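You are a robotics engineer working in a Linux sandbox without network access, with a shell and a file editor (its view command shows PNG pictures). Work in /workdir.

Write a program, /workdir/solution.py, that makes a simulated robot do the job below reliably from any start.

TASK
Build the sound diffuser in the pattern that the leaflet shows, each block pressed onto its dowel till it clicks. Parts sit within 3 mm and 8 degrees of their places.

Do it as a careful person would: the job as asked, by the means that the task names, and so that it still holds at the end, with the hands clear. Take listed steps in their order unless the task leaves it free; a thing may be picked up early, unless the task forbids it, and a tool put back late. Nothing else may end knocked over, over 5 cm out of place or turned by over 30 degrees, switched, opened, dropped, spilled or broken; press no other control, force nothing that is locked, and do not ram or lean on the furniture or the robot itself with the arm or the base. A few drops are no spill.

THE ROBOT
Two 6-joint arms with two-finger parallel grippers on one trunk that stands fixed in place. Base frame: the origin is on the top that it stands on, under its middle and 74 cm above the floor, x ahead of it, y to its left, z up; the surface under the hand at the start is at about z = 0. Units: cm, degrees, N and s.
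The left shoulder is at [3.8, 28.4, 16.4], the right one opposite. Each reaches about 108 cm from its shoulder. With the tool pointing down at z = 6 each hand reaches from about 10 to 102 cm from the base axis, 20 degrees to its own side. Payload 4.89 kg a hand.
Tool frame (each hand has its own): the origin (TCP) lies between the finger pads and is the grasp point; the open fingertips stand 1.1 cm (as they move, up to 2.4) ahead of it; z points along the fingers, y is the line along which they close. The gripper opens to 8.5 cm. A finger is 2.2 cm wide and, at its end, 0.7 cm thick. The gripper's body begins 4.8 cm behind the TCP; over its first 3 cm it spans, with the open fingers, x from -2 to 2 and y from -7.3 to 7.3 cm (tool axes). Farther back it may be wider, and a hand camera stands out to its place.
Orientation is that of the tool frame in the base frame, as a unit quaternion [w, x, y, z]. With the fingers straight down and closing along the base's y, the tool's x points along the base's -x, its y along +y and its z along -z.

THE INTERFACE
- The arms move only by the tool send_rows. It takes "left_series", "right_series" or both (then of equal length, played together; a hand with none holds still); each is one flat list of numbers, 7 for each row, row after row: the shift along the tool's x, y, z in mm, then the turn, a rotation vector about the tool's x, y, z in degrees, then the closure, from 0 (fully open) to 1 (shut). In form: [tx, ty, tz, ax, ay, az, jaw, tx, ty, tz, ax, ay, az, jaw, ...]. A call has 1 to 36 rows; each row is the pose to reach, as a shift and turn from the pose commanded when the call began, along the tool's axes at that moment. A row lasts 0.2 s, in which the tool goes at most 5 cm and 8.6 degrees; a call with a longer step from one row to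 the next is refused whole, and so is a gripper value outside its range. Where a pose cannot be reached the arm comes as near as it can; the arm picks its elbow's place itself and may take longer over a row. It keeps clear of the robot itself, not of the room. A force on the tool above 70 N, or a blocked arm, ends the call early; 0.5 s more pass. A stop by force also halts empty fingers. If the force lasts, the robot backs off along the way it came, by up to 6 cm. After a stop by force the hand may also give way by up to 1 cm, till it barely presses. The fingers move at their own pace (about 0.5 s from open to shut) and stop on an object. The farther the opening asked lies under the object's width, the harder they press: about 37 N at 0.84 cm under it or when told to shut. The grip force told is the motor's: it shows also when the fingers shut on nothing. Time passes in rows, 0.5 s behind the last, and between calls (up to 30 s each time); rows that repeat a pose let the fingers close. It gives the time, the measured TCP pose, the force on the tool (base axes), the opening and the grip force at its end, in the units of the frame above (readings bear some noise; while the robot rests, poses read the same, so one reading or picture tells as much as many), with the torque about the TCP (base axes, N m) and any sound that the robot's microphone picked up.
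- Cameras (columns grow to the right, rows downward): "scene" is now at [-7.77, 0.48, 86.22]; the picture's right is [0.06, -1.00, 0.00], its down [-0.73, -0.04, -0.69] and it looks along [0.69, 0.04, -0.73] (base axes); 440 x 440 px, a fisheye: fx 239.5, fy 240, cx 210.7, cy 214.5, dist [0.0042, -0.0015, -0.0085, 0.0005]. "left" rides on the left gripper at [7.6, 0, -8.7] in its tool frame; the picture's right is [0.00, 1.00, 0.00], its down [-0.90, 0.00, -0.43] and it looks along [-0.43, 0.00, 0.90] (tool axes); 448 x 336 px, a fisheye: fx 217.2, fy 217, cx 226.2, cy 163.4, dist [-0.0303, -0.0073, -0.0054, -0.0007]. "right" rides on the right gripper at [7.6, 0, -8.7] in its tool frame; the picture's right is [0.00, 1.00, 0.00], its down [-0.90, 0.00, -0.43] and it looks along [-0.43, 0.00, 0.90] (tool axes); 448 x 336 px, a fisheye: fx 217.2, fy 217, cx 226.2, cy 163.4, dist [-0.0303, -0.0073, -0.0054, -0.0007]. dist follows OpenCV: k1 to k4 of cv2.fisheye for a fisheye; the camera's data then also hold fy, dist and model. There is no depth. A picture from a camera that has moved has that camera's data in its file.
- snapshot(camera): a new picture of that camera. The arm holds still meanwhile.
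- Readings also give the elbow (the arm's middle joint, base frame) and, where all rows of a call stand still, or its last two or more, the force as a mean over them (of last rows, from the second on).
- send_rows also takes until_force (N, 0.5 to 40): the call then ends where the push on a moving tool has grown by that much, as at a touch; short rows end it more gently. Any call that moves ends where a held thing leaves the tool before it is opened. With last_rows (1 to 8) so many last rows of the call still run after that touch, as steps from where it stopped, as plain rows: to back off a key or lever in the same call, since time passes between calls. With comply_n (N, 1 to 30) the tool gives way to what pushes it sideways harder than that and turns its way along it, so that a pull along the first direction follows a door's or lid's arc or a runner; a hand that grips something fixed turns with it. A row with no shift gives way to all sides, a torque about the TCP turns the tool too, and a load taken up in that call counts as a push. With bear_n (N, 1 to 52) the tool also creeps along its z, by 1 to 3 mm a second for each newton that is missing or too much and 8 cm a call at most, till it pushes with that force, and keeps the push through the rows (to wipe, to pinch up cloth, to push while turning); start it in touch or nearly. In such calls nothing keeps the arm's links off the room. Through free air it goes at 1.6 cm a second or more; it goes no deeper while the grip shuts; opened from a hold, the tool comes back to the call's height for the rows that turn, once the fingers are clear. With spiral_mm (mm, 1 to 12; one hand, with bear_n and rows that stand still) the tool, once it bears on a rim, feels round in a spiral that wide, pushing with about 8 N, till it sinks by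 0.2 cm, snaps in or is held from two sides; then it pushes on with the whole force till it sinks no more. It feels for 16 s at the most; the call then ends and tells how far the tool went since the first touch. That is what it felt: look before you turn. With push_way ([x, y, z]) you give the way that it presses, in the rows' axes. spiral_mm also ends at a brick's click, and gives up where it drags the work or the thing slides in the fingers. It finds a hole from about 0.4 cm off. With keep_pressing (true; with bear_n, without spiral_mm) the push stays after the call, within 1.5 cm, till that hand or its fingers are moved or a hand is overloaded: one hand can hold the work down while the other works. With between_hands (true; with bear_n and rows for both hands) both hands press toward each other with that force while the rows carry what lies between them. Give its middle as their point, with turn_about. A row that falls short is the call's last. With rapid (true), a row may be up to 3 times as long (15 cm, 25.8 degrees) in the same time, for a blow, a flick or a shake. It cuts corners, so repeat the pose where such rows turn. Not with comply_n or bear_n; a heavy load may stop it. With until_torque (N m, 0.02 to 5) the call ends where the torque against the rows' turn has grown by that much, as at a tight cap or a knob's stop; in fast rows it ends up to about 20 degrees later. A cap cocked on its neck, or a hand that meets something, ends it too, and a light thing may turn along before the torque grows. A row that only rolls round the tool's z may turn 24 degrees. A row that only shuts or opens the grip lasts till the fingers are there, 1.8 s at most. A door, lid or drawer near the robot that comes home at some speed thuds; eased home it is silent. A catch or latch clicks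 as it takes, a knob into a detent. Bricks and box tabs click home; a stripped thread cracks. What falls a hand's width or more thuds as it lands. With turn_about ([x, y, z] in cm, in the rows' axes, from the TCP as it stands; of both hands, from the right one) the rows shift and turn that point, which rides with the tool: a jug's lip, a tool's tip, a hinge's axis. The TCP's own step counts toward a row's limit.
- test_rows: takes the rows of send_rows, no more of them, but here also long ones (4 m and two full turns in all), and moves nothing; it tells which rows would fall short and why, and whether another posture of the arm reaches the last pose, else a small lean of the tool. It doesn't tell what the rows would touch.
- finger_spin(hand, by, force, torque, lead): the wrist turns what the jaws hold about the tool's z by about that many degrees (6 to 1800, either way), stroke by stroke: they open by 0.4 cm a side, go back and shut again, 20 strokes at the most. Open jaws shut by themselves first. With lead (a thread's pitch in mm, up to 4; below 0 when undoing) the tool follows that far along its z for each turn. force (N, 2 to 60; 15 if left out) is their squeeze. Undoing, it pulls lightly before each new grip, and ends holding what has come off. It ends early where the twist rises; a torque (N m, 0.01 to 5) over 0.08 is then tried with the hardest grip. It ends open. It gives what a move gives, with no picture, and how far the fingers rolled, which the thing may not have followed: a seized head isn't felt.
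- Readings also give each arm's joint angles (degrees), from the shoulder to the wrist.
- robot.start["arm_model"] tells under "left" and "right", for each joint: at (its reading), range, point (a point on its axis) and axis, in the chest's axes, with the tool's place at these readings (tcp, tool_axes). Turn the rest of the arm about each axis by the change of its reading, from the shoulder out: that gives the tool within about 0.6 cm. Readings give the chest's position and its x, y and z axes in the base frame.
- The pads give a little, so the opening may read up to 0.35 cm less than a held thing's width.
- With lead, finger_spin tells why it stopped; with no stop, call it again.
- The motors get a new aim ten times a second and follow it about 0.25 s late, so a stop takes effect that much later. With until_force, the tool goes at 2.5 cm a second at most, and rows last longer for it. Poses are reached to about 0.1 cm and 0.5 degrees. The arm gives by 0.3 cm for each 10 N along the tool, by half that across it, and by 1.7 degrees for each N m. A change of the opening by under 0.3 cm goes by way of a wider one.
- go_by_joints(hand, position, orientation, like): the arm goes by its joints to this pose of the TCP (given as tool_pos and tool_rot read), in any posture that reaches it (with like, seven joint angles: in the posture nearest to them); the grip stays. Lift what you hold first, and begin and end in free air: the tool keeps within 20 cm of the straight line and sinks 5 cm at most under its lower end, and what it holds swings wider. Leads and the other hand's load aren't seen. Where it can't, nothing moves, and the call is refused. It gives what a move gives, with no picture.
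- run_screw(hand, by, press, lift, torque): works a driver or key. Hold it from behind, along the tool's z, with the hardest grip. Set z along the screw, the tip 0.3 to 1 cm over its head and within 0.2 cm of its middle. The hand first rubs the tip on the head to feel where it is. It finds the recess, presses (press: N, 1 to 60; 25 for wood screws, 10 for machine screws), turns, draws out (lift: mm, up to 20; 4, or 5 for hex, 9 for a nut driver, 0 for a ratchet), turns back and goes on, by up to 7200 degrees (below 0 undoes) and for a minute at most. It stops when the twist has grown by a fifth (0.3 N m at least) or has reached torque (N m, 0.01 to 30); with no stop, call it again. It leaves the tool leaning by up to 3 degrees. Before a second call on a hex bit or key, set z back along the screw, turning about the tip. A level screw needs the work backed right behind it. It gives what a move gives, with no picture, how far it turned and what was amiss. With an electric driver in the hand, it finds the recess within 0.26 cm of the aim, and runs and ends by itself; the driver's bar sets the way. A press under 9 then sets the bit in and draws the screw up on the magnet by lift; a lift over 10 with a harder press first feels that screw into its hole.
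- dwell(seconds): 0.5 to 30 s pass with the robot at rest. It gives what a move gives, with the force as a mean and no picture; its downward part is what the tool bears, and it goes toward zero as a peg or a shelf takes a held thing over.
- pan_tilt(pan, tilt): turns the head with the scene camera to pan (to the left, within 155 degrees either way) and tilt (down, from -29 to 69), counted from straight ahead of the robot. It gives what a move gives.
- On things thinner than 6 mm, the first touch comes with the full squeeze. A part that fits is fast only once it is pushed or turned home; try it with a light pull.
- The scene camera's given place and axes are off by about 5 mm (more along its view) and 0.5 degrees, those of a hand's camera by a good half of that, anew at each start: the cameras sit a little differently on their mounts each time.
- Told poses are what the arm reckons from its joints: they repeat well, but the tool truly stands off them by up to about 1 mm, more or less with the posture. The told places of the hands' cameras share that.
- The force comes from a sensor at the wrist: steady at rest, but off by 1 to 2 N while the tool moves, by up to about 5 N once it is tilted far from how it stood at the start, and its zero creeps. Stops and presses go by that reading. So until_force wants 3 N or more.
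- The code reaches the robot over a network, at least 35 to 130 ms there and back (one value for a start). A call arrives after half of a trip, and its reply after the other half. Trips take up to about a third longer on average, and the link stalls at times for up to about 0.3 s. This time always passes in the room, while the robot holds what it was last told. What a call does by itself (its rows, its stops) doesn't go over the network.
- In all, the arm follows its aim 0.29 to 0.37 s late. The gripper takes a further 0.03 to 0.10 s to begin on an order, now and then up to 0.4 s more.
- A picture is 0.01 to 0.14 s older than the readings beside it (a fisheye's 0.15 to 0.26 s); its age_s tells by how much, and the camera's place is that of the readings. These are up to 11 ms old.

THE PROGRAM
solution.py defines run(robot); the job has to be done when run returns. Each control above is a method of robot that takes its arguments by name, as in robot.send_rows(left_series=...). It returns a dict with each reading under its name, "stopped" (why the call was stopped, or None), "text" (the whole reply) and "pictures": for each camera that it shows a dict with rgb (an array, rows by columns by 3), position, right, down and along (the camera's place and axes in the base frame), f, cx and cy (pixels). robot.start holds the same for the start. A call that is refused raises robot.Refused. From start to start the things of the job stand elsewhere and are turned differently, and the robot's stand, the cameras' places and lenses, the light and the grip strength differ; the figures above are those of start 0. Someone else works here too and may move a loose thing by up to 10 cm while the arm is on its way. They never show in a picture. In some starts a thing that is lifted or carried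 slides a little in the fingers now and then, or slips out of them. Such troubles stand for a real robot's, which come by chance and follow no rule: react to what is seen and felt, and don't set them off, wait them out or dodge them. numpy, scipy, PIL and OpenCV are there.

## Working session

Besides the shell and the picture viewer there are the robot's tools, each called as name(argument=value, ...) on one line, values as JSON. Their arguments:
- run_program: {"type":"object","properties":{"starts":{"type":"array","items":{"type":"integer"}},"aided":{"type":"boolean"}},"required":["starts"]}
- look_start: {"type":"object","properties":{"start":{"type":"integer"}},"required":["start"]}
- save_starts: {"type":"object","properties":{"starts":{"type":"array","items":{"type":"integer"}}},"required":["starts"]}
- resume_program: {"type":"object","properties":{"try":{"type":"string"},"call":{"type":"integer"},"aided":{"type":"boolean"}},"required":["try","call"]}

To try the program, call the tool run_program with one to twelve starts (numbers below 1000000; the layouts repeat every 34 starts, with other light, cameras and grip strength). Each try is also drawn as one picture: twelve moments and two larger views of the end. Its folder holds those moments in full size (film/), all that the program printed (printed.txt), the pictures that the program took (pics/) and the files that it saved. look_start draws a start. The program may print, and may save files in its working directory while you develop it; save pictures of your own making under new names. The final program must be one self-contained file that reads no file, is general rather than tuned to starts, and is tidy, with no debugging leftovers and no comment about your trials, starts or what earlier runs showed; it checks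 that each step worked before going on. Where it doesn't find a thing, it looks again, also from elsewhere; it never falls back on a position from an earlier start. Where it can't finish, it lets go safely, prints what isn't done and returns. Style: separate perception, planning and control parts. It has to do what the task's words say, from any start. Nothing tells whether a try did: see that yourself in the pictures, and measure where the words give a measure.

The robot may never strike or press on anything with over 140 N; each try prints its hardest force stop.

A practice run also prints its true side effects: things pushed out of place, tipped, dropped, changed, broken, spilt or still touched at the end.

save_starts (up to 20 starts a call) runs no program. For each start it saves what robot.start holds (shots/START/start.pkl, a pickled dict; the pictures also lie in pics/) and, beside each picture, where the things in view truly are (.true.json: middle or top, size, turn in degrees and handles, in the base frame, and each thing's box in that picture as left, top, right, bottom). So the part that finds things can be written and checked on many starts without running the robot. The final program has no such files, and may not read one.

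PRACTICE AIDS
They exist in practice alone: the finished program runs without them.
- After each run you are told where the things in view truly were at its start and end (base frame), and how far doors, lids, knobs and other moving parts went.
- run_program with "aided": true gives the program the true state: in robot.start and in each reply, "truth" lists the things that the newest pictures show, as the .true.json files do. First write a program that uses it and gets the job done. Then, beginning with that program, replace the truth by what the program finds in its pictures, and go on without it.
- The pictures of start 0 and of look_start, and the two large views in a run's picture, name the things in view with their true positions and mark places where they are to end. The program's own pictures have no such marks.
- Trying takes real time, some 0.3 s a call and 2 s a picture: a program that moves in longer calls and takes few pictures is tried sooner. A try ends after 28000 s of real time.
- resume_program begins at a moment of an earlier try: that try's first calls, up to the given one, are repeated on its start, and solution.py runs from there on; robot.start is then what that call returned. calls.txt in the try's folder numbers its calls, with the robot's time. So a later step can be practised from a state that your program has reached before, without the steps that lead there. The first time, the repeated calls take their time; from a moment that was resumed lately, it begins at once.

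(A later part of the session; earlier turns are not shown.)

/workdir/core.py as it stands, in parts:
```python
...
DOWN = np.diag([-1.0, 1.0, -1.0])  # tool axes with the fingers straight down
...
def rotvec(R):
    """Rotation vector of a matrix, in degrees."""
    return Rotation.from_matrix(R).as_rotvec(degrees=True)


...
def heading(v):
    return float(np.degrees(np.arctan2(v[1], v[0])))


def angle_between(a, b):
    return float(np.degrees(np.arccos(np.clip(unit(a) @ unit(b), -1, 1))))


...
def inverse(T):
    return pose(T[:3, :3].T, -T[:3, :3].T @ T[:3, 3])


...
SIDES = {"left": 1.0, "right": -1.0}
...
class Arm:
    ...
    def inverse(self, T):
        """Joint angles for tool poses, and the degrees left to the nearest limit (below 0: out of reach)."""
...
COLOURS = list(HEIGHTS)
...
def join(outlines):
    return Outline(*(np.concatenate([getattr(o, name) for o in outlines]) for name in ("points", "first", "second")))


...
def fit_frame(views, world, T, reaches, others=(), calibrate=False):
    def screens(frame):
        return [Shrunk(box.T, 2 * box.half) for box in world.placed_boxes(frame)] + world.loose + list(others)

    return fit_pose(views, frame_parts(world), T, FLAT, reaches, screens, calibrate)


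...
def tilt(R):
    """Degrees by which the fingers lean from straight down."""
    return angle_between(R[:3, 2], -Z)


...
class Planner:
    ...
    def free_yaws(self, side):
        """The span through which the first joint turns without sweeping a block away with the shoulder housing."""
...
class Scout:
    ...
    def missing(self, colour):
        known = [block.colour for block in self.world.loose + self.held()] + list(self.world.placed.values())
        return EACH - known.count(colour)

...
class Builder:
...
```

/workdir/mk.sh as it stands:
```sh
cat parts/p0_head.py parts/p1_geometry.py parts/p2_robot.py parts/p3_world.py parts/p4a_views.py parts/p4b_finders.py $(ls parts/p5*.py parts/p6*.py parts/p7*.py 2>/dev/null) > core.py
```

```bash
    in_the_way = sphere_gap(planner.body_spheres(idle), needed) < 2.5
    if in_the_way or not planner.is_parked(idle):
        legs = planner.parking(idle, needed)
        if legs:
            body.travel(idle, legs)
    try:
        if sphere_gap(planner.body_spheres(idle), needed) < 2.5:
            raise Setback(f"the {idle} arm can't make way")
        body.travel(move.side, move.legs)
    except Setback:
        planner.failures.append((move.side, move.ready if move.goal is None else move.goal))
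        raise


E
cat > parts/p7_task.py <<'E'
# ======================================================================================
# The job: looking about
# ======================================================================================
SURVEY_SPOTS = ((58, 54), (40, 54), (22, 54), (22, 31), (40, 31), (58, 31), (44, 9), (22, 9))  # on the left half
HOLE_CONTRAST = 0.1


class Scout:
    """Decides where to look, and keeps the world model in step with the pictures."""

    def __init__(self, body, planner, world):
        self.body, self.planner, self.world = body, planner, world
        self.lost_near = []  # places from where blocks went missing
        self.unfound = 0  # blocks that the last thorough search didn't turn up

    def held(self):
        return [Block(hand.block.colour, hand.T @ inverse(hand.grasp)) for hand in self.body.hands.values() if hand.block]

    def missing(self, colour):
        known = [block.colour for block in self.world.loose + self.held()] + list(self.world.placed.values())
        return EACH - known.count(colour)

    def look_at(self, point, distance, count=1, **wishes):
        """Up to `count` pictures of a point, each from elsewhere."""
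        views = []
        for _ in range(count + 2):
            move = self.planner.viewpoint(np.array(point, float), distance, unlike=views, **wishes)
            if not move:
                break
            try:
                go(self.body, self.planner, move)
            except Setback:
                continue
            views.append(self.body.look(move.side))
            if len(views) == count:
                break
        return views

    def sweep(self, distance=44):
        """Pictures of the whole desk."""
        return [view for side, sign in SIDES.items() for x, y in SURVEY_SPOTS
                for view in self.look_at((x, sign * y, 0), distance, sides=[side]) or self.look_at((x, sign * y, 0), distance)]

    def learn_hues(self, views):
        for lens in self.body.lenses.values():
            lens.learn_hue([view for view in views if view.lens is lens])

    def check_shoulders(self):
        """Finds the tall blocks that a shoulder could sweep away, before either arm turns."""
        body, planner = self.body, self.planner
        views = [body.view(camera, picture) for camera, picture in body.reading["pictures"].items()]
        for side, hand in body.hands.items():
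            body.travel(side, [straight(hand.T, shifted(hand.T, max(0, 38 - hand.T[2, 3]) * Z))])
        for side, arm in body.arms.items():
            for shape in ((18, 58, 40, 90, 0), (-3, 82, 52, 90, 0), PARKED[0]):
                goal = arm.forward(np.array([(planner.joints(side)[0], *shape)]))[0]
                legs = planner.route(side, goal, beside=planner.body_spheres(other(side)))
                if legs:
                    body.travel(side, legs)
                    views += [] if shape is PARKED[0] else [body.look(side)]
        body.turn_head(0, 62)
        views.append(body.look("scene"))
        self.learn_hues(views)
        for colour in ("blue", "black"):
            self.world.loose += search_blocks(views, self.world, colour, planner.fixtures(), ((3, 34), (-70, 70)))
        planner.hold_yaw = False

    def survey(self):
        """Finds all the things of the job and reads the leaflet."""
        world = self.world
        self.check_shoulders()
        for distance in (44, 50, 46):
            views = self.sweep(distance)
            self.learn_hues(views)
            world.desk, world.sheet = search_desk(views), search_sheet(views)
            frame = search_frame(views, world)
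            if world.sheet is not None and frame.support > 0.2:
                break
        else:
            raise Stuck("the frame or the leaflet isn't to be seen")
        world.frame = frame.T
        views = self.calibrate(views)
        world.boards = search_boards(views, world)
        world.loose = []
        self.add_blocks(views)
        self.read_pattern(views)

    def calibrate(self, views):
        """Learns from pictures of the frame how the hand cameras sit; gives the pictures that still show it truly."""
        world = self.world
        for _ in range(3):
            close = [view for side in SIDES for view in self.look_at(apply(world.frame, 2 * Z), 25, 3, sides=[side])]
            latest = search_frame(close[-2:] or views, world)
            moved = latest.support > 0.2 and gap(latest.T, world.frame)[0] > 1.5
            if moved:
                world.frame, views = latest.T, self.sweep()
                continue
            fit = fit_frame(views + close, world, world.frame, (0.6, 0.5, 0.4, 0.3, 0.2, 0.15, 0.15), calibrate=True)
            if fit.support > 0.55:
                world.frame = fit.T
                if hanger_lead(views + close, fit.T, world.loose) < 0:
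                    world.frame = fit.T @ flat_pose(0, 0, 180)
                return views + close
            for lens in self.body.lenses.values():
                lens.error = np.zeros(6)
            views = self.sweep()
            world.frame = search_frame(views, world).T
        raise Stuck("the frame isn't to be seen well")

    def read_pattern(self, views):
        """Reads the leaflet till three pictures agree."""
        world = self.world
        chart, readings = apply(world.sheet, (*CHART_AT, 1.0)), []
        for distance in (30, 24, 36, None):
            readings += filter(None, (read_chart(view, world.sheet, world.loose) for view in views))
            likeliest_reading = max(readings, key=readings.count, default=None)
            if readings.count(likeliest_reading) >= (3 if distance else 1):
                world.pattern = likeliest_reading
                return
            views = self.look_at(chart, distance, 2, way=world.sheet[:3, 2] + 0.3 * Z, spread=15) if distance else []
        raise Stuck("the leaflet's pattern can't be read")

    def add_blocks(self, views, near=None, radius=0.0):
        """Adds the missing blocks that these pictures show, all over the desk or near a point."""
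        region = {} if near is None else {"region": [(middle - radius, middle + radius) for middle in near[:2]]}
        for colour in ("orange", "blue", "black", "cream"):
            if views and self.missing(colour) > 0:
                self.world.loose += search_blocks(views, self.world, colour, self.planner.fixtures(), **region)

    def examine_doubtful(self):
        """Takes a close look at blocks that the pictures leave in doubt, and drops those that are too many."""
        world = self.world
        for block in sorted(world.loose, key=lambda block: block.support):
            if not block.examined and (block.support < 0.65 or self.missing(block.colour) < 0):
                block.examined = True
                views = self.look_at(block.centre, 26, 2, but=block)
                if views:
                    world.loose.remove(block)
                    region = [(middle - 7, middle + 7) for middle in block.centre[:2]]
                    for found in search_blocks(views, world, block.colour, self.planner.fixtures(), region):
                        found.examined = True
                        world.loose.append(found)
        for block in sorted(world.loose, key=lambda block: block.support):
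            if self.missing(block.colour) < 0:
                world.loose.remove(block)

    def find_blocks(self):
        """Looks for the blocks that are missing: near where they were, all over the desk, then in its hidden corners."""
        def lacking():
            self.examine_doubtful()
            return sum(self.missing(colour) for colour in COLOURS)

        views = []
        while self.lost_near:
            point = self.lost_near.pop() * (1, 1, 0) + 3 * Z
            if lacking() > self.unfound:
                views = self.look_at(point, 36, 3)
                self.confirm_frame(views)
                self.add_blocks(views, point, 24)
        world = self.world
        if lacking() > self.unfound or not any(block.colour == world.due() for block in world.loose):
            views += self.sweep(46)
            self.confirm_frame(views)
            world.boards = search_boards(views, world)
            self.add_blocks(views)
            spots = grid(np.arange(5, 76, 3), np.arange(world.desk[0] + 2, world.desk[1], 3), [2.5])
            spots = spots[np.min([box.distance(spots) for box in world.screens() + world.leaflet_boxes()], axis=0) > 1.5]
            for _ in range(14):
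                if not lacking():
                    break
                seen = sum(view.sees(spots, world.screens()) * (30 / np.linalg.norm(spots - view.eye, axis=1)) ** 2 for view in views)
                spot = spots[np.argmin(seen)]
                spots = spots[np.linalg.norm(spots - spot, axis=1) > 9]
                close = self.look_at(spot, 32)
                views += close
                self.add_blocks(close, spot, 20)
        self.unfound = lacking()

    def confirm_frame(self, views):
        """Finds the frame anew if the nearest of these pictures shows its place, but not the frame."""
        world = self.world
        for view in best_views(views, apply(world.frame, 3 * Z), [], 1):
            if view.sees(world.frame_boxes()[0].corners()).mean() > 0.7 and track_frame(view, world, self.held()) is None:
                self.find_frame()

    def find_frame(self):
        world = self.world
        middle = world.frame[:3, 3]
        views = self.look_at(middle + 4 * Z, 40, 2)
        fit = search_frame(views, world, *[(c - 16, c + 16) for c in middle[:2]])
        if fit.support < 0.5:
            fit = search_frame(self.sweep(46), world)
        if fit.support < 0.35:
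            raise Setback("the frame isn't to be seen")
        world.frame = fit.T

    def lose(self, block):
        self.world.loose.remove(block)
        self.lost_near.append(block.centre)

    def review(self, view, but=None):
        """Forgets the blocks that a picture shows to be gone from their places."""
        for block in list(self.world.loose):
            if block is not but and seems_gone(view, block, self.world.screens(block) + self.held()):
                self.lose(block)

    def track_block(self, block, view):
        """Refines a block's pose and ends from a close picture."""
        world = self.world
        self.review(view, block)
        screens = world.screens(block)
        supports = screens + world.boards + world.frame_boxes()
        fit = refit_block([view], block.colour, block.T, screens, supports)
        if fit.support < 0.5:
            self.lose(block)
            raise Setback(f"a {block.colour} block isn't where it was")
        joint = fit_block([view] + block.views[:3], block.colour, fit.T, screens, (0.4, 0.3, 0.25), 0.7)
        agreed = joint.support > fit.support - 0.2 and gap(joint.T, fit.T)[0] < 0.5
        same_axis = fit.T[:3, 2] @ block.T[:3, 2] > 0.8
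        block.T, block.views = (joint.T, [view] + block.views) if agreed else (fit.T, [view])
        block.T, block.ends_known = settled(block, world), block.ends_known and same_axis
        if not block.ends_known and block.T[2, 2] < -0.5:
            block.turn_ends()
        for end in (1, -1):
            contrast = hole_contrast(view, block, end, screens)
            if contrast is not None:
                if (contrast > HOLE_CONTRAST) == (end == 1):
                    block.turn_ends()
                block.ends_known = True
                break

    def seek_hole(self, block):
        """Looks at an end of a lying block, to see whether that is the one with the hole."""
        block.ends_sought = True
        middle = apply(self.world.frame, 0 * Z)
        for end in sorted((1, -1), key=lambda end: -end * block.T[:3, 2] @ (unit(middle - block.centre) + 3 * Z)):
            normal = end * block.T[:3, 2]
            point = block.centre + (block.half[2] + 0.6) * normal
            if not block.ends_known and normal[2] > -0.25:
                for view in self.look_at(point, 19, way=normal + 0.85 * Z, spread=8, but=block):
                    self.track_block(block, view)

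    def track_held(self, side, view):
        """Measures how the block sits in the fingers."""
        hand, tool = self.body.hands[side], self.body.measured(side)
        fit = fit_held(view, hand.block.colour, tool @ inverse(hand.grasp))
        if fit.support > 0.35:
            hand.grasp = inverse(fit.T) @ tool


# ======================================================================================
# The job: building
# ======================================================================================
MOST_STEPS = 220


class Builder:
    def __init__(self, robot):
        self.world, self.body = World(), Body(robot)
        self.planner = Planner(self.body.arms, self.body.hands, self.world)
        self.scout = Scout(self.body, self.planner, self.world)
        self.misses = 0  # of the held block at the dowel

    def build(self):
        self.scout.survey()
        for _ in range(MOST_STEPS):
            try:
                side = self.busy_hand()
                if side:
                    self.deliver(side)
                elif self.world.due():
                    self.fetch()
                else:
                    return
            except Setback as setback:
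                print("Trying again:", setback)
        raise Stuck("too many tries")

    def busy_hand(self):
        """The hand that holds a block, if any; one that has lost its block is opened."""
        for side, hand in self.body.hands.items():
            if hand.block and self.body.holds_block(side):
                return side
            if hand.block:
                print(f"A {hand.block.colour} block has slipped out of the {side} hand.")
                self.scout.lost_near.append(apply(hand.T @ inverse(hand.grasp), 0 * Z))
                hand.block = None
                self.body.travel(side, [straight(hand.T, shifted(hand.T, max(0, 20 - hand.T[2, 3]) * Z))])
                self.body.grip(side, FULL_OPENING)
        return None

    def is_ready(self, move):
        distance, angle = gap(self.body.hands[move.side].T, move.ready)
        return distance < 3.5 and angle < 12

    def fetch(self):
        """Goes to the next block, looks at it and takes it."""
        scout, planner = self.scout, self.planner
        scout.find_blocks()
        move = planner.next_pick()
        if not move:
            raise Stuck(f"no {self.world.due()} block can be found or reached")
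        block = move.block
        if block.turns_left() == 1 and not (block.ends_known or block.ends_sought):
            scout.seek_hole(block)
            return
        go(self.body, planner, move)
        scout.track_block(block, self.body.look(move.side))
        if not scout.lost_near:
            move = planner.next_pick()
            if move and move.block is block and self.is_ready(move):
                self.take(move)

    def take(self, move):
        body, planner, side, block = self.body, self.planner, move.side, move.block
        hand = body.hands[side]
        go(body, planner, move)
        body.grip(side, move.opening)
        touched = body.feel(side, [move.goal], 6)
        if not touched:
            body.grip(side, 0)
        if touched or not body.holds_block(side):
            planner.failures.append((side, move.goal))
            body.grip(side, min(FULL_OPENING, max(move.opening, body.width(side) + 0.8)))
            self.withdraw(side, move.ready)
            self.scout.lose(block)
            raise Setback(f"the {block.colour} block wasn't grasped")
        lift = planner.lift(side, move.goal, block)
        self.world.loose.remove(block)
        hand.block, hand.grasp, self.misses = block, centred(inverse(block.T) @ move.goal), 0
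        cell = self.cell_under(block)
        if cell and self.holds_fast(side):
            self.leave_on(side, cell)
            return
        body.travel(side, [lift], 2.5)
        self.scout.track_held(side, body.look(side))

    def withdraw(self, side, to):
        """Draws the empty hand back, and opens it."""
        self.body.travel(side, [straight(self.body.hands[side].T, to)], 2.5)
        self.body.grip(side, FULL_OPENING)

    def cell_under(self, block):
        """The free cell of its own colour on which a block sits home, if any."""
        return next((cell for cell in self.world.free_cells(block.colour) if block.turns_left() == 0
                     and gap(self.world.frame @ seat(cell, block.colour), block.T)[0] < 0.4), None)

    def holds_fast(self, side):
        """Tries the held block with a light pull."""
        body = self.body
        body.relax(side)
        seated = body.hands[side].T
        fast = body.feel(side, [shifted(seated, 0.9 * Z)], 4.5, 0.15) and body.holds_block(side)
        if fast:
            body.follow(side, [[seated]], 0.3)
        return fast

    def deliver(self, side):
        """Takes the held block to its dowel, or else to a free spot."""
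        body, planner, scout, world = self.body, self.planner, self.scout, self.world
        hand = body.hands[side]
        move = hand.block.colour == world.due() and self.misses < 4 and planner.seating(side)
        if not move:
            self.set_down(side)
            return
        go(body, planner, move)
        view = body.look(side)
        scout.track_held(side, view)
        scout.review(view)
        frame = track_frame(view, world, scout.held())
        if frame is None:
            planner.failures.append((side, move.goal))
            scout.find_frame()
            raise Setback("the frame wasn't where it had been")
        world.frame = frame
        move = planner.seating(side)
        if move and self.is_ready(move):
            self.press_on(move)

    def press_on(self, move):
        """Lowers the held block between its neighbours, and presses it onto the dowel till it clicks."""
        body, side = self.body, move.side
        hand = body.hands[side]

        def height():
            return body.measured(side)[2, 3] - move.goal[2, 3]

        path = self.planner.descent(move)
        over = shifted(path[0], (move.ready[2, 3] - path[0][2, 3]) * Z)
        body.clicked = False
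        body.travel(side, [straight(hand.T, over)], 1.5)
        if not body.feel(side, path, 6, 0.35):
            body.feel(side, [shifted(move.goal, -0.7 * Z)], 12, 0.15)
        if not body.clicked and body.holds_block(side) and height() < 0.5:
            body.feel(side, [shifted(hand.T, -0.9 * Z)], 18, 0.15)
        if not body.clicked and body.holds_block(side) and self.misses and height() < DOWEL_TOP - PLATE_TOP + 0.4:
            body.search_hole(side)
        if body.holds_block(side) and (body.clicked or (height() < 0.5 and self.holds_fast(side))):
            self.leave_on(side, move.cell)
            return
        self.misses += 1
        if self.misses > 1:
            self.planner.failures.append((side, move.goal))
        body.travel(side, [straight(hand.T, shifted(hand.T, (move.ready[2, 3] - hand.T[2, 3]) * Z))], 1.0)
        raise Setback("the block didn't click home")

    def leave_on(self, side, cell):
        body, hand = self.body, self.body.hands[side]
        self.world.placed[cell], hand.block = hand.block.colour, None
        body.relax(side)
        body.grip(side, RELEASE_OPENING)
        self.withdraw(side, shifted(hand.T, max(5, TRAVEL_HEIGHT + 2.5 - hand.T[2, 3]) * Z))

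    def set_down(self, side):
        """Puts the held block down on a free spot, and lets go of it once the desk bears it."""
        body, planner, scout = self.body, self.planner, self.scout
        hand = body.hands[side]
        move = planner.set_down(side)
        if not move:
            raise Stuck("there is no room to put a block down")
        go(body, planner, move)
        view = body.look(side)
        scout.track_held(side, view)
        scout.review(view)
        move = planner.set_down(side)
        if not (move and self.is_ready(move)):
            return
        go(body, planner, move)
        borne = body.feel(side, [shifted(move.goal, -1.6 * Z)], 4, 0.25)
        if not body.holds_block(side):
            return
        if not borne or body.measured(side)[2, 3] > move.goal[2, 3] + 1.5:
            planner.failures.append((side, move.goal))
            body.travel(side, [straight(hand.T, move.ready)], 1.5)
            raise Setback("the spot isn't as it looked")
        block, hand.block = hand.block, None
        block.T, block.views, block.moves = hand.T @ inverse(hand.grasp), [], block.moves + 1
        block.T = settled(block, self.world)
        self.world.loose.append(block)
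        body.relax(side)
        body.grip(side, 7.0)
        self.withdraw(side, backed(hand.T, 9))

    def finish(self):
        """Lets go of what is still held, takes the hands away, and tells what isn't done."""
        for _ in range(6):
            try:
                side = self.busy_hand()
                if side:
                    self.set_down(side)
                    continue
                for side in SIDES:
                    legs = self.planner.parking(side)
                    if legs and not self.planner.is_parked(side):
                        self.body.travel(side, legs)
                break
            except (Setback, Stuck) as trouble:
                print("While clearing the hands:", trouble)
        left = [cell for cell in CELLS if cell not in self.world.placed]
        print(f"Not done: the dowels at (row, column) {left} have no block." if left else "All twelve blocks have clicked home.")


def run(robot):
    builder = Builder(robot)
    try:
        builder.build()
    except (Setback, Stuck) as reason:
        print("Stopping:", reason)
    builder.finish()
E
python3 - <<'E'
p='/workdir/parts/p5_planning.py'; s=open(p).read()
s=s.replace('''def load_spheres(''','''def centred(grasp):
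    """The same grasp, with the block's axes chosen so that the fingers close along its y."""
    return flat_pose(0, 0, 90 - 90 * round(heading(grasp[:3, 1]) / 90)) @ grasp


def load_spheres(''')
s=s.replace("block.moves < 4 and block.turns_left() == 0 and not block.moves and","not block.moves and block.turns_left() == 0 and")
open(p,'w').write(s)
p='/workdir/parts/p4a_views.py'; s=open(p).read()
s=s.replace('''        spots = grid(np.arange(8, 70, 1.5)''','''        if not views:
            return
        spots = grid(np.arange(8, 70, 1.5)''')
open(p,'w').write(s)
E
sh mk.sh && python3 -c "
from core import *; import tools
print({c:len(grasps(c)) for c in COLOURS}); print([(round(tilt(g)),g[:3,3].round(1).tolist()) for c,g in grasps('black') if 0<tilt(g)<91 and g[0,2]>0])
a=Arm('left',tools.start(0))
for s in ((18,58,40,90,0),(-3,82,52,90,0),*PARKED,(0,85,85,90,0)):
    T=a.forward(np.array([(0,*s)],float))[0]; print(s,T[:3,3].round(1),T[:3,2].round(2),apply(T,CAMERA_AT).round(1),a.inverse(T))
"; grep -h "heard" -r runs/00[5-7]*/log.txt | head -3 | cut -c1-400
```

```text
{'cream': 48, 'orange': 80, 'blue': 80, 'black': 80}
[(15, [-0.3, 0.0, 4.6]), (15, [-0.3, 0.0, 5.5]), (32, [-0.7, 0.0, 4.0]), (32, [-0.7, 0.0, 4.8]), (32, [-1.4, 0.0, 4.0]), (32, [-1.4, 0.0, 4.8]), (45, [-0.9, 0.0, 3.8]), (45, [-0.9, 0.0, 4.6]), (45, [-1.6, 0.0, 3.8]), (45, [-1.6, 0.0, 4.6]), (58, [-1.0, 0.0, 3.6]), (58, [-1.0, 0.0, 4.4]), (58, [-1.7, 0.0, 3.6]), (58, [-1.7, 0.0, 4.4]), (75, [-1.2, 0.0, 3.3]), (75, [-1.2, 0.0, 4.1]), (75, [-1.9, 0.0, 3.3]), (75, [-1.9, 0.0, 4.1]), (90, [-1.2, 0.0, 0.0]), (90, [-1.9, 0.0, 0.0])]
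(18, 58, 40, 90, 0) [51.  28.6 40.8] [-0.59 -0.   -0.81] [50.  28.6 52.3] (array([[2.13299129e-10, 1.80000000e+01, 5.80000000e+01, 4.00000000e+01,
        9.00000000e+01, 1.72562620e-10]]), array([46.]))
(-3, 82, 52, 90, 0) [40.2 28.6 40.2] [-0.45 -0.   -0.89] [37.4 28.6 51.4] (array([[ 3.60910262e-10, -3.00000000e+00,  8.20000000e+01,
         5.20000000e+01,  9.00000000e+01,  3.21573398e-10]]), array([63.47115632]))
(-5, 60, 55, 90, 0) [44.4 28.6 57. ] [ 0. -0. -1.] [36.8 28.6 65.7] (array([[ 4.91561087e-10, -5.00000000e+00,  6.00000000e+01,
         5.50000000e+01,  9.00000000e+01,  4.91561087e-10]]), array([48.]))
(-10, 35, 25, 90, 0) [25.2 28.6 69.6] [ 0. -0. -1.] [17.6 28.6 78.3] (array([[ 1.71033692e-09, -1.00000000e+01,  3.50000000e+01,
         2.50000000e+01,  9.00000000e+01,  1.71033692e-09]]), array([23.]))
(0, 85, 85, 90, 0) [55.1 28.6 38.1] [ 0. -0. -1.] [47.5 28.6 46.8] (array([[3.07899957e-10, 9.70896122e-11, 8.50000000e+01, 8.50000000e+01,
        9.00000000e+01, 3.07899957e-10]]), array([64.71670467]))
z7.7 t 72.1 p [29.14, 3.46, 7.82] err [ 0.05 -0.06  0.12] [ 0.03 -0.11 -0.07] F [1.0, -0.3, 4.0] [0.13, 0.01, 0.01] w 4.48 36.6 ['heard: snap']
```

```bash
cd /workdir && cat > dev_tail.py <<'E'


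# ---------------- dev instrumentation
import pickle, time, traceback, builtins
np.set_printoptions(precision=2, suppress=True, linewidth=200)
_S = dict(shots=[], t0=time.time(), b=None, calls=0)
def log(*a):
    b = _S['b']
    with open('log.txt', 'a') as f: builtins.print(f"[{b.body.reading['t'] if b else 0:.0f} p{len(_S['shots'])}]", *a, file=f)
def print(*a): log('PRINT', *a)
def bs(b): return f"{b.colour}{b.centre} t{angle_between(b.T[:3,2],Z):.0f} s{b.support:.2f}"
def gs(g): return f"{g[:3,3]} {rotvec(g[:3,:3]@DOWN.T)}"
def spy(owner, name, after):
    f = getattr(owner, name) if owner else globals()[name]
    def g(*a, **k):
        t = time.process_time(); r = f(*a, **k); after(r, time.process_time() - t, *a, **k); return r
    setattr(owner, name, g) if owner else globals().__setitem__(name, g)
def _state():
    b = _S['b']; w = b.world
    return dict(frame=w.frame, sheet=w.sheet, desk=w.desk, boards=[x.T for x in w.boards], loose=[(x.colour, x.T, x.ends_known, x.moves) for x in w.loose], pattern=dict(w.pattern), placed=dict(w.placed),
                hands={s: (h.T, h.opening, h.block.colour if h.block else None, h.grasp) for s, h in b.body.hands.items()}, lenses={c: (l.error, l.hue) for c, l in b.body.lenses.items()})
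def _view(r, dt, self, camera, picture):
    r.n = len(_S['shots'])
    _S['shots'].append(dict(cam=camera, pic={k: v for k, v in picture.items() if k != 'rgb'}, png=cv2.imencode('.png', np.asarray(picture['rgb'], np.uint8))[1], tag='',
                            reading={k: v for k, v in self.reading.items() if k not in ('pictures', 'arm_model', 'truth', 'text')}, state=_state()))
spy(Body, 'view', _view)
def _send(r, dt, self, side, poses, **o):
    _S['calls'] += 1; R = self.reading
    if R['stopped'] or R.get('heard') or 'bear_n' in o: log('  send', side[0], o, 'p', R[side + '_tool_pos'], 'F', R[side + '_ft_force'], 'w', R[side + '_grip_width'], (R['stopped'] or '')[:60], R.get('heard'))
spy(Body, 'send', _send)
spy(Scout, 'check_shoulders', lambda r, dt, s: log('shoulders', [bs(b) for b in s.world.loose], [s.planner.free_yaws(k) for k in SIDES]))
spy(Scout, 'survey', lambda r, dt, s: log('survey', s.world.desk, s.world.frame[:2, 3], round(heading(s.world.frame[:, 0]), 1), ''.join(c[:3][-1] + c[0] for c in s.world.pattern.values()), [l.error[:3] for l in s.body.lenses.values()], '\n   ' + '\n   '.join(bs(b) for b in s.world.loose)))
spy(Scout, 'look_at', lambda r, dt, s, p, d, n=1, **k: log('look_at', np.array(p), d, len(r), 'of', n) if d < 43 or not r else 0)
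spy(Scout, 'add_blocks', lambda r, dt, s, v, near=None, radius=0: log('add', near, {c: s.missing(c) for c in COLOURS if s.missing(c)}))
spy(Scout, 'lose', lambda r, dt, s, b: log('LOSE', bs(b)))
spy(Scout, 'find_frame', lambda r, dt, s: log('FINDFRAME', s.world.frame[:2, 3], round(heading(s.world.frame[:, 0]), 1)))
spy(Scout, 'track_block', lambda r, dt, s, b, v: log('tracked', bs(b), b.ends_known, len(b.views)))
spy(None, 'hole_contrast', lambda r, dt, v, b, e, s: log('  hole', b.colour, e, round(r, 3), 't', round(angle_between(b.T[:3, 2], Z))) if r is not None else 0)
spy(None, 'fit_held', lambda r, dt, v, c, T: log('  held', c, round(r.support, 2), r.count, (inverse(T) @ r.T)[:3, 3], rotvec((inverse(T) @ r.T)[:3, :3])))
spy(None, 'track_frame', lambda r, dt, v, w, o=(): log('  frame', None if r is None else ((inverse(w.frame) @ r)[:2, 3], round(heading((inverse(w.frame) @ r)[:, 0]), 2)), round(fit_frame([v], w, w.frame if r is None else r, (.15,), o).support, 2)))
spy(Planner, 'next_pick', lambda r, dt, s: log('pick', r and (r.side, bs(r.block), r.opening, 'tilt', round(tilt(r.goal)), 'pitch', round(tilt(inverse(r.block.T) @ r.goal))), f'{dt:.1f}s'))
spy(Planner, 'set_down', lambda r, dt, s, side: log('set_down', r and (r.goal[:3, 3], round(tilt(r.goal))), f'{dt:.1f}s'))
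spy(Planner, 'seating', lambda r, dt, s, side: log('NO SEATING', gs(s.hands[side].grasp)) if not r else 0)
spy(Builder, 'leave_on', lambda r, dt, s, side, cell: log('PLACED', cell, s.world.placed[cell], len(s.world.placed)))
_init = Builder.__init__
def _i(self, robot): _init(self, robot); _S['b'] = self
Builder.__init__ = _i
_run = run
def run(robot):
    try: _run(robot)
    except Exception: log('CRASH', traceback.format_exc())
    log('END placed', len(_S['b'].world.placed), 'calls', _S['calls'], 'real', round(time.time() - _S['t0']), 'cpu', round(time.process_time()))
    pickle.dump(dict(shots=_S['shots'], state=_state()), open('dev.pkl', 'wb'))
E
cat > dev.sh <<'E'
sh mk.sh; cat core.py dev_tail.py > solution.py; python3 -m py_compile solution.py
E
sh dev.sh
```

```text
(no output)
```

run_program(starts=[0])

```text
start 0: the program ran to its end; ended at 4213 s after 1921 calls; force stops 0; side effects: none; picture: runs/009_start0/film.png
truly, at the start (base frame, cm): diffuser frame middle [22.1, 1.7, 1.6], turned 27.0 degrees; diffuser block middle [37.5, 46.4, 2.6], turned -179.0 degrees; diffuser block middle [15.8, -17.1, 2.0], turned -178.0 degrees; diffuser block middle [23.8, 31.3, 2.6], turned -21.0 degrees; diffuser block middle [52.0, -34.1, 3.3], turned -149.0 degrees; diffuser block middle [27.6, 42.1, 5.1], turned 37.0 degrees; diffuser block middle [27.8, -34.9, 5.1], turned -77.0 degrees; diffuser block middle [54.6, 32.9, 2.3], turned -35.0 degrees; diffuser block middle [40.5, -42.1, 3.9], turned 12.0 degrees; diffuser block middle [44.9, 13.0, 2.8], turned -154.0 degrees; diffuser block middle [22.5, -16.2, 6.4], turned 105.0 degrees; diffuser block middle [36.3, 29.9, 6.4], turned -14.0 degrees; diffuser block middle [57.0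, -25.5, 2.3], turned -85.0 degrees; diffuser leaflet middle [62.4, 4.4, 13.3], turned -87.0 degrees; block board middle [33.5, 32.5, 0.6], turned -90.0 degrees; block board middle [33.5, -28.5, 0.6], turned -90.0 degrees
truly, at the end (base frame, cm): diffuser frame middle [22.1, 1.7, 1.6], turned 27.0 degrees; diffuser block middle [20.7, -0.8, 3.5], turned 27.0 degrees; diffuser block middle [31.0, -20.4, 2.6], turned -150.0 degrees; diffuser block middle [43.5, 42.0, 2.6], turned 60.0 degrees; diffuser block middle [52.0, -34.1, 3.3], turned -149.0 degrees; diffuser block middle [63.5, 42.0, 2.3], turned 30.0 degrees; diffuser block middle [53.4, -48.1, 4.0], turned -60.0 degrees; diffuser block middle [58.7, 38.3, 2.3], turned 27.0 degrees; diffuser block middle [40.5, -42.1, 3.9], turned 12.0 degrees; diffuser block middle [44.9, 13.0, 2.8], turned -154.0 degrees; diffuser block middle [43.4, -10.4, 5.3], turned 120.0 degrees; diffuser block middle [39.8, 22.4, 3.4], turned -172.0 degrees; diffuser block middle [57.0, -25.5, 2.3], turned -85.0 degrees
truly, parts that move: film viewer take-up reel turns from 0 (shut) to 360 (open) degrees: 0 at the start, 0 to 0 on the way, 0 at the end
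```

```bash
cd /workdir && wc -l runs/009_start0/log.txt; head -130 runs/009_start0/log.txt | sed 's/array//g; s/np.float64//g' | cut -c1-220; tail -3 runs/009_start0/log.txt
```

```text
1075 runs/009_start0/log.txt
[16 p8] shoulders ['blue[ 27.78 -34.82   5.42] t4 s0.43', 'black[36.23 29.42  6.71] t0 s0.50', 'black[ 22.18 -16.43   6.2 ] t0 s0.50', 'black[ 33.08 -59.43   4.88] t77 s0.47'] [((-126.0), (126.0)), ((-126.0), (126.0))]
[87 p27] look_at [22.68 -0.15  2.  ] 25 3 of 3
[112 p30] look_at [22.68 -0.15  2.  ] 25 3 of 3
[112 p30] add None {}
[112 p30] survey ((-58.0), (59.0)) [22.76  0.24] 26.5 aoabecubabecubaoecubaoab [([ 0.14, -0.13, -0.06]), ([ 0.16, -0.13,  0.08]), ([0., 0., 0.])] 
   orange[44.96 12.93  2.75] t0 s1.00
   orange[ 40.42 -42.15   3.85] t0 s0.90
   orange[ 51.89 -34.1    3.15] t18 s0.87
   blue[54.76 32.92  2.25] t90 s1.02
   blue[27.74 42.13  5.1 ] t0 s0.97
   blue[ 27.6  -34.94   5.1 ] t0 s0.88
   black[ 56.93 -25.5    2.25] t90 s0.96
   black[36.37 29.93  6.35] t0 s0.90
   black[ 22.46 -16.24   6.35] t0 s0.90
   cream[37.68 46.38  2.6 ] t0 s0.96
   cream[23.86 31.33  2.6 ] t0 s0.94
   cream[ 15.76 -17.21   1.94] t16 s0.83
[112 p30] pick ('left', 'cream[37.68 46.38  2.6 ] t0 s0.96', 7.4, 'tilt', 0, 'pitch', 0) 0.5s
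[132 p31]   hole cream 1 0.038 t 0
[132 p31] tracked cream[37.62 46.34  2.6 ] t0 s0.96 True 8
[132 p31] pick ('left', 'cream[37.62 46.34  2.6 ] t0 s0.96', 7.4, 'tilt', 0, 'pitch', 0) 0.5s
[143 p32]   held cream 0.79 59 [ 0.03  0.01 -0.02] [-0.01  0.19  0.05]
[143 p32] NO SEATING [-0.04 -0.01  1.26] [ 0.01 -0.19 -0.05]
[143 p32] set_down (([41.01, 41.96,  3.86]), 0) 0.1s
[146 p33]   held cream 0.89 60 [-0.05  0.   -0.01] [-0.08 -1.49  0.12]
[146 p33] set_down (([41.01, 42.05,  3.87]), 1) 0.1s
[151 p33]   send l {'until_force': 4} p [41.03, 42.04, 3.85] F [0.8, 0.4, 0.0] w 4.48 stopped in row 15 (left hand): the force on the tool changed None
[156 p33] pick ('left', 'cream[23.86 31.33  2.6 ] t0 s0.94', 7.4, 'tilt', 15, 'pitch', 15) 0.5s
[162 p34]   hole cream 1 -0.021 t 0
[162 p34] tracked cream[23.8  31.29  2.6 ] t0 s0.94 True 8
[162 p34] pick ('left', 'cream[23.8  31.29  2.6 ] t0 s0.94', 7.4, 'tilt', 15, 'pitch', 15) 0.5s
[174 p35]   held cream 0.89 65 [ 0.04 -0.01 -0.19] [ 0.08 -0.26 -0.18]
[174 p35] NO SEATING [0.29 0.02 1.93] [-0.1  15.26  0.17]
[174 p35] set_down (([53.63, 49.76,  3.43]), 15) 0.2s
[178 p36]   held cream 0.8 64 [-0.09  0.02 -0.07] [-0.   -0.19 -0.01]
[178 p36] set_down (([53.7 , 49.83,  3.5 ]), 15) 0.1s
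[184 p36]   send l {'until_force': 4} p [53.63, 49.9, 3.35] F [0.6, 0.3, 2.0] w 4.51 stopped in row 16 (left hand): the force on the tool changed None
[189 p36] pick ('right', 'cream[ 15.76 -17.21   1.94] t16 s0.83', 7.4, 'tilt', 2, 'pitch', 15) 0.5s
[197 p37]   hole cream 1 -0.0 t 16
[197 p37] tracked cream[ 15.78 -17.15   2.02] t16 s0.83 True 8
[197 p37] pick ('right', 'cream[ 15.78 -17.15   2.02] t16 s0.83', 6.4, 'tilt', 2, 'pitch', 15) 0.5s
[208 p38]   held cream 1.0 62 [ 0.12  0.06 -0.17] [ 0.08  0.36 -0.13]
[208 p38] NO SEATING [ 0.19 -0.06  1.37] [-0.1  14.64  0.12]
[208 p38] set_down (([ 36.05, -20.69,   3.97]), 15) 0.2s
[213 p39]   held cream 0.93 63 [ 0.01 -0.04 -0.24] [0.01 0.87 0.07]
[213 p39] set_down (([ 36.06, -20.65,   4.21]), 14) 0.2s
[218 p39]   send r {'until_force': 4} p [36.01, -20.7, 4.01] F [0.5, 0.8, 0.4] w 4.48 stopped in row 16 (right hand): the force on the tool change None
[223 p39] pick ('right', 'black[ 22.46 -16.24   6.35] t0 s0.90', 7.4, 'tilt', 0, 'pitch', 0) 6.1s
[233 p40]   hole black 1 0.013 t 0
[233 p40] tracked black[ 22.48 -16.2    6.35] t0 s0.90 True 8
[233 p40] pick ('right', 'black[ 22.48 -16.2    6.35] t0 s0.90', 7.4, 'tilt', 0, 'pitch', 0) 6.5s
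[250 p40]   send r {} p [22.53, -16.24, 21.99] F [0.2, 0.7, -0.1] w 0.0 stopped in row 7 (right hand): the held thing left the tool; None
[250 p40] PRINT Trying again: the right hand didn't arrive: stopped in row 7 (right hand): the held thing left the tool; the commanded pose is now the measured one
[250 p40] PRINT A black block has slipped out of the right hand.
[269 p43] look_at [ 22.52 -16.25   3.  ] 36 3 of 3
[269 p43]   frame (([-0.02,  0.06]), 0.04) 0.89
[269 p43] add [ 22.52 -16.25   3.  ] {}
[269 p43] pick ('right', 'black[24.17 -9.83  4.25] t66 s0.98', 7.4, 'tilt', 34, 'pitch', 32) 0.2s
[274 p44] look_at [20.72 -5.74  6.62] 19 1 of 1
[274 p44]   hole black 1 -0.013 t 66
[274 p44] tracked black[24.21 -9.79  4.21] t66 s0.98 True 4
[274 p44] pick ('right', 'black[24.21 -9.79  4.21] t66 s0.98', 7.4, 'tilt', 35, 'pitch', 32) 0.2s
[278 p45] tracked black[24.25 -9.81  4.14] t67 s0.98 True 5
[278 p45] pick ('right', 'black[24.25 -9.81  4.14] t67 s0.98', 7.4, 'tilt', 35, 'pitch', 32) 0.1s
[289 p46]   held black 0.97 90 [ 0.06  0.01 -0.03] [0.13 0.16 0.06]
[289 p46] set_down (([ 43.87, -11.13,   9.28]), 32) 0.1s
[294 p47]   held black 1.0 73 [-0.02 -0.04 -0.11] [ 0.15  0.49 -0.  ]
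[294 p47] set_down (([ 43.83, -11.17,   9.38]), 33) 0.1s
[299 p47]   send r {'until_force': 4} p [43.88, -11.14, 9.32] F [0.0, 1.1, -0.6] w 4.48 stopped in row 16 (right hand): the force on the tool change None
[304 p47] pick ('left', 'blue[27.74 42.13  5.1 ] t0 s0.97', 7.4, 'tilt', 15, 'pitch', 15) 6.4s
[320 p48]   hole blue 1 0.054 t 0
[320 p48] tracked blue[27.78 42.11  5.1 ] t0 s0.97 True 8
[320 p48] pick ('left', 'blue[27.78 42.11  5.1 ] t0 s0.97', 7.4, 'tilt', 15, 'pitch', 15) 6.3s
[337 p49]   held blue 0.98 91 [-0.31 -0.03 -0.04] [-0.1   0.08 -0.12]
[337 p49] set_down (([63.79, 42.55,  7.44]), 15) 0.1s
[341 p50]   held blue 1.0 91 [ 0.   -0.    0.04] [-0.1  -0.13 -0.  ]
[341 p50] set_down (([63.79, 42.56,  7.39]), 15) 0.1s
[347 p50]   send l {'until_force': 4} p [63.78, 42.47, 7.36] F [0.9, 0.2, 1.1] w 4.48 stopped in row 16 (left hand): the force on the tool changed None
[352 p50] pick ('right', 'blue[ 27.6  -34.94   5.1 ] t0 s0.88', 7.4, 'tilt', 15, 'pitch', 15) 6.5s
[366 p51]   hole blue 1 0.048 t 0
[366 p51] tracked blue[ 27.74 -34.98   5.1 ] t0 s0.88 True 8
[366 p51] pick ('right', 'blue[ 27.74 -34.98   5.1 ] t0 s0.88', 7.4, 'tilt', 15, 'pitch', 15) 6.4s
[382 p52]   held blue 0.89 91 [ 0.12  0.1  -0.24] [ 0.08  0.51 -0.16]
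[382 p52] set_down (([ 53.69, -48.  ,   7.64]), 14) 0.1s
[386 p53]   held blue 0.97 91 [ 0.02 -0.03 -0.03] [ 0.03 -0.24  0.04]
[386 p53] set_down (([ 53.68, -47.97,   7.66]), 15) 0.1s
[392 p53]   send r {'until_force': 4} p [53.67, -47.96, 7.42] F [0.6, 0.0, -0.2] w 4.48 stopped in row 17 (right hand): the force on the tool change None
[397 p53] pick ('left', 'black[36.37 29.93  6.35] t0 s0.90', 7.4, 'tilt', 0, 'pitch', 0) 5.3s
[409 p54]   hole black 1 0.001 t 0
[409 p54] tracked black[36.37 29.91  6.35] t0 s0.90 True 8
[409 p54] pick ('left', 'black[36.37 29.91  6.35] t0 s0.90', 7.4, 'tilt', 0, 'pitch', 0) 5.5s
[425 p55]   held black 0.99 103 [-0.02  0.04 -0.13] [ 0.24 -0.49 -0.18]
[425 p55] set_down (([36.05, 29.54, 11.17]), 1) 0.1s
[428 p56]   held black 0.97 103 [ 0.03 -0.01 -0.03] [ 0.13 -0.01 -0.07]
[428 p56] set_down (([36.01, 29.53, 11.2 ]), 1) 0.1s
[433 p56]   send l {'until_force': 4} p [36.02, 29.52, 11.08] F [-0.3, -0.3, 1.1] w 4.48 stopped in row 16 (left hand): the force on the tool changed None
[438 p56] pick ('right', 'cream[ 35.95 -20.55   2.6 ] t0 s0.83', 7.4, 'tilt', 0, 'pitch', 0) 5.2s
[450 p57]   hole cream 1 0.006 t 0
[450 p57] tracked cream[ 35.98 -20.37   2.6 ] t0 s0.83 True 1
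[450 p57] pick ('right', 'cream[ 35.98 -20.37   2.6 ] t0 s0.83', 7.4, 'tilt', 0, 'pitch', 0) 5.4s
[466 p58]   held cream 0.79 59 [ 0.12  0.07 -0.13] [ 0.01  1.52 -0.04]
[466 p58] NO SEATING [-0.16 -0.07  1.36] [-0.01 -1.52  0.04]
[466 p58] set_down (([ 38.39, -23.14,   3.96]), 2) 0.2s
[469 p59]   held cream 0.92 60 [-0.01  0.04  0.01] [ 0.   -0.09 -0.01]
[469 p59] set_down (([ 38.42, -23.16,   3.95]), 1) 0.1s
[474 p59]   send r {'until_force': 4} p [38.42, -23.24, 3.88] F [0.4, 0.3, 0.5] w 4.48 stopped in row 16 (right hand): the force on the tool change None
[480 p59] pick ('left', 'cream[41.02 41.99  2.6 ] t0 s0.96', 7.4, 'tilt', 0, 'pitch', 0) 5.5s
[493 p60]   hole cream 1 0.026 t 0
[493 p60] tracked cream[41.03 42.    2.6 ] t0 s0.96 True 1
[493 p60] pick ('left', 'cream[41.03 42.    2.6 ] t0 s0.96', 7.4, 'tilt', 0, 'pitch', 0) 5.0s
[508 p61]   held cream 0.92 59 [-0.19  0.06  0.13] [-0.07 -0.46  0.07]
[508 p61] NO SEATING [ 0.19 -0.06  1.11] [ 0.07  0.46 -0.07]
[508 p61] set_down (([41.06, 42.19,  3.71]), 0) 0.1s
[511 p62]   held cream 0.89 61 [ 0.   -0.   -0.15] [ 0.13 -1.36 -0.13]
[511 p62] set_down (([41.05, 42.22,  3.85]), 2) 0.2s
[516 p62]   send l {'until_force': 4} p [41.19, 42.33, 3.89] F [-0.4, 0.2, 0.6] w 4.51 stopped in row 15 (left hand): the force on the tool changed None
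[521 p62] pick ('left', 'cream[53.44 49.57  1.5 ] t0 s0.94', 7.4, 'tilt', 0, 'pitch', 0) 5.2s
[529 p63]   hole cream 1 0.018 t 0
[529 p63] tracked cream[53.47 49.58  1.5 ] t0 s0.94 True 1
[529 p63] pick ('left', 'cream[53.47 49.58  1.5 ] t0 s0.94', 7.4, 'tilt', 0, 'pitch', 0) 5.1s
[545 p64]   held cream 0.94 57 [ 0.08 -0.01  0.07] [ 0.03  0.43 -0.01]
[545 p64] NO SEATING [-0.09  0.01  1.16] [-0.03 -0.43  0.01]
[545 p64] set_down (([53.45, 49.42,  2.66]), 0) 0.1s
[548 p65]   held cream 0.88 58 [ 0.01  0.03 -0.06] [ 0.01 -2.23 -0.05]
[548 p65] set_down (([53.49, 49.44,  2.73]), 2) 0.1s
[553 p65]   send l {'until_force': 4} p [53.47, 49.41, 2.72] F [-0.4, 0.2, 1.0] w 4.51 stopped in row 15 (left hand): the force on the tool changed None
[558 p65] pick ('left', 'blue[63.5  41.92  4.  ] t0 s0.97', 7.4, 'tilt', 0, 'pitch', 0) 4.5s
[565 p66]   hole blue 1 0.086 t 0
[565 p66] tracked blue[63.5  41.96  4.  ] t0 s0.97 True 1
[565 p66] pick ('left', 'blue[63.5  41.96  4.  ] t0 s0.97', 7.4, 'tilt', 0, 'pitch', 0) 4.8s
[4210 p386] PRINT Stopping: too many tries
[4213 p386] PRINT Not done: the dowels at (row, column) [(0, 0), (0, 1), (0, 2), (0, 3), (1, 0), (1, 2), (1, 3), (2, 0), (2, 1), (2, 2), (2, 3)] have no block.
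[4213 p386] END placed 1 calls 1537 real 3409 cpu 932
```

```bash
cd /workdir && L=runs/009_start0/log.txt; grep -E "PRINT|LOSE|PLACED|FINDFRAME" $L | sed 's/array//g; s/np.float64//g' | cut -c1-170 | head -30; grep -B12 PLACED $L | sed 's/array//g' | cut -c1-200; for c in cream orange blue black; do echo $c $(grep "hole $c" $L | awk '{print $6"/"$8}' | sort -n | tr '\n' ' '); done; ls -la runs/009_start0
```

```text
[250 p40] PRINT Trying again: the right hand didn't arrive: stopped in row 7 (right hand): the held thing left the tool; the commanded pose is now the measured one
[250 p40] PRINT A black block has slipped out of the right hand.
[1375 p126] PRINT Trying again: the left hand didn't arrive: stopped in row 7 (left hand): the held thing left the tool; the commanded pose is now the measured one
[1375 p126] PRINT A black block has slipped out of the left hand.
[1651 p150] LOSE cream[41.56 42.99  1.23] t91 s0.96
[1724 p158] PRINT Trying again: the left hand didn't arrive: stopped in row 9 (left hand): the held thing left the tool; the commanded pose is now the measured one
[1724 p158] PRINT A cream block has slipped out of the left hand.
[2005 p183] PRINT Trying again: the left hand didn't arrive: stopped in row 7 (left hand): the held thing left the tool; the commanded pose is now the measured one
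[2005 p183] PRINT A blue block has slipped out of the left hand.
[2078 p190] PRINT Trying again: the left hand didn't arrive: stopped in row 7 (left hand): the held thing left the tool; the commanded pose is now the measured one
[2078 p190] PRINT A blue block has slipped out of the left hand.
[2116 p194] PRINT Trying again: the left hand didn't arrive: stopped in row 7 (left hand): the held thing left the tool; the commanded pose is now the measured one
[2116 p194] PRINT A blue block has slipped out of the left hand.
[2164 p199] PRINT Trying again: the left hand didn't arrive: stopped in row 7 (left hand): the held thing left the tool; the commanded pose is now the measured one
[2164 p199] PRINT A blue block has slipped out of the left hand.
[2192 p204] FINDFRAME [22.56  0.17] 26.2
[2472 p227] PRINT Trying again: the left hand didn't arrive: stopped in row 7 (left hand): the held thing left the tool; the commanded pose is now the measured one
[2472 p227] PRINT A black block has slipped out of the left hand.
[2588 p238] PRINT Trying again: the left hand didn't arrive: stopped in row 7 (left hand): the held thing left the tool; the commanded pose is now the measured one
[2588 p238] PRINT A black block has slipped out of the left hand.
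[3097 p282] PRINT Trying again: the block didn't click home
[3112 p283] PLACED (1, 1) cream 1
[3415 p312] PRINT Trying again: the left hand didn't arrive: stopped in row 7 (left hand): the held thing left the tool; the commanded pose is now the measured one
[3415 p312] PRINT A blue block has slipped out of the left hand.
[3546 p326] PRINT Trying again: the left hand didn't arrive: stopped in row 7 (left hand): the held thing left the tool; the commanded pose is now the measured one
[3546 p326] PRINT A blue block has slipped out of the left hand.
[4210 p386] PRINT Stopping: too many tries
[4213 p386] PRINT Not done: the dowels at (row, column) [(0, 0), (0, 1), (0, 2), (0, 3), (1, 0), (1, 2), (1, 3), (2, 0), (2, 1), (2, 2), (2, 3)] have no block.
[3059 p279] pick ('left', 'cream[40.99 42.08  2.6 ] t0 s0.98', 7.4, 'tilt', 0, 'pitch', 0) 3.9s
[3067 p280]   hole cream 1 0.032 t 0
[3067 p280] tracked cream[41.03 42.04  2.6 ] t0 s0.98 True 1
[3067 p280] pick ('left', 'cream[41.03 42.04  2.6 ] t0 s0.98', 7.4, 'tilt', 0, 'pitch', 0) 4.0s
[3081 p281]   held cream 0.89 65 [ 0.05  0.01 -1.01] [ 0.33  3.1  -0.33]
[3089 p282]   held cream 0.71 64 [-0.08  0.06 -0.43] [-0.03  7.26 -0.08]
[3089 p282]   frame (([-0.03, -0.18]), -0.18) 0.95
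[3095 p282]   send l {'until_force': 12} p [21.22, -0.61, 7.26] F [1.8, 1.3, 1.4] w 4.48 stopped in row 9 (left hand): the force on the tool changed  None
[3097 p282] PRINT Trying again: the block didn't click home
[3098 p283]   held cream 0.71 63 [ 0.04 -0.03 -0.09] [-0.07 -8.67  0.18]
[3098 p283]   frame (([-0.  ,  0.02]), 0.13) 0.95
[3107 p283]   send l {'until_force': 12} p [20.7, -0.79, 6.3] F [-0.6, 0.6, 1.5] w 4.48 stopped in row 16 (left hand): the force on the tool changed snap
[3112 p283] PLACED (1, 1) cream 1
cream -0.046/0 -0.046/0 -0.029/0 -0.029/0 -0.023/0 -0.023/0 -0.021/0 -0.015/0 -0.007/0 -0.003/0 -0.002/0 -0.0/0 -0.0/16 0.002/0 0.004/0 0.005/0 0.005/0 0.006/0 0.006/0 0.006/0 0.007/0 0.008/0 0.008/0 0.009/0 0.009/0 0.01/0 0.013/0 0.014/0 0.015/0 0.015/0 0.015/0 0.016/0 0.017/0 0.018/0 0.02/0 0.021/0 0.024/0 0.026/0 0.026/0 0.027/0 0.027/0 0.028/0 0.03/0 0.031/0 0.031/0 0.032/0 0.032/0 0.033/0 0.038/0
orange
blue -0.101/90 0.048/0 0.049/0 0.053/0 0.054/0 0.057/0 0.065/0 0.072/0 0.074/0 0.082/0 0.086/0 0.489/90 0.548/90 0.602/90
black -0.091/0 -0.08/0 -0.074/0 -0.063/0 -0.056/0 -0.054/0 -0.053/0 -0.039/0 -0.013/66 -0.006/0 -0.003/0 -0.002/0 -0.002/0 -0.0/0 0.001/0 0.003/0 0.003/0 0.004/0 0.011/0 0.013/0 0.025/0 0.308/90 0.962/90 1.128/90
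total 90740
drwxr-xr-x  4 agent agent     4096 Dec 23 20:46 .
drwxr-xr-x 18 agent agent     4096 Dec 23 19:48 ..
-rw-r--r--  1 agent agent    44101 Jan  1  1970 calls.txt
-rw-r--r--  1 agent agent 91284256 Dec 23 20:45 dev.pkl
drwxr-xr-x  2 agent agent     4096 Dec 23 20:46 film
-rw-r--r--  1 agent agent  1329512 Jan  1  1970 film.png
-rw-r--r--  1 agent agent    84623 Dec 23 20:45 log.txt
drwxr-xr-x  2 agent agent    36864 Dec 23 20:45 pics
-rw-r--r--  1 agent agent        0 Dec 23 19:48 printed.txt
-rw-r--r--  1 agent agent   107336 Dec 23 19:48 solution.py
```

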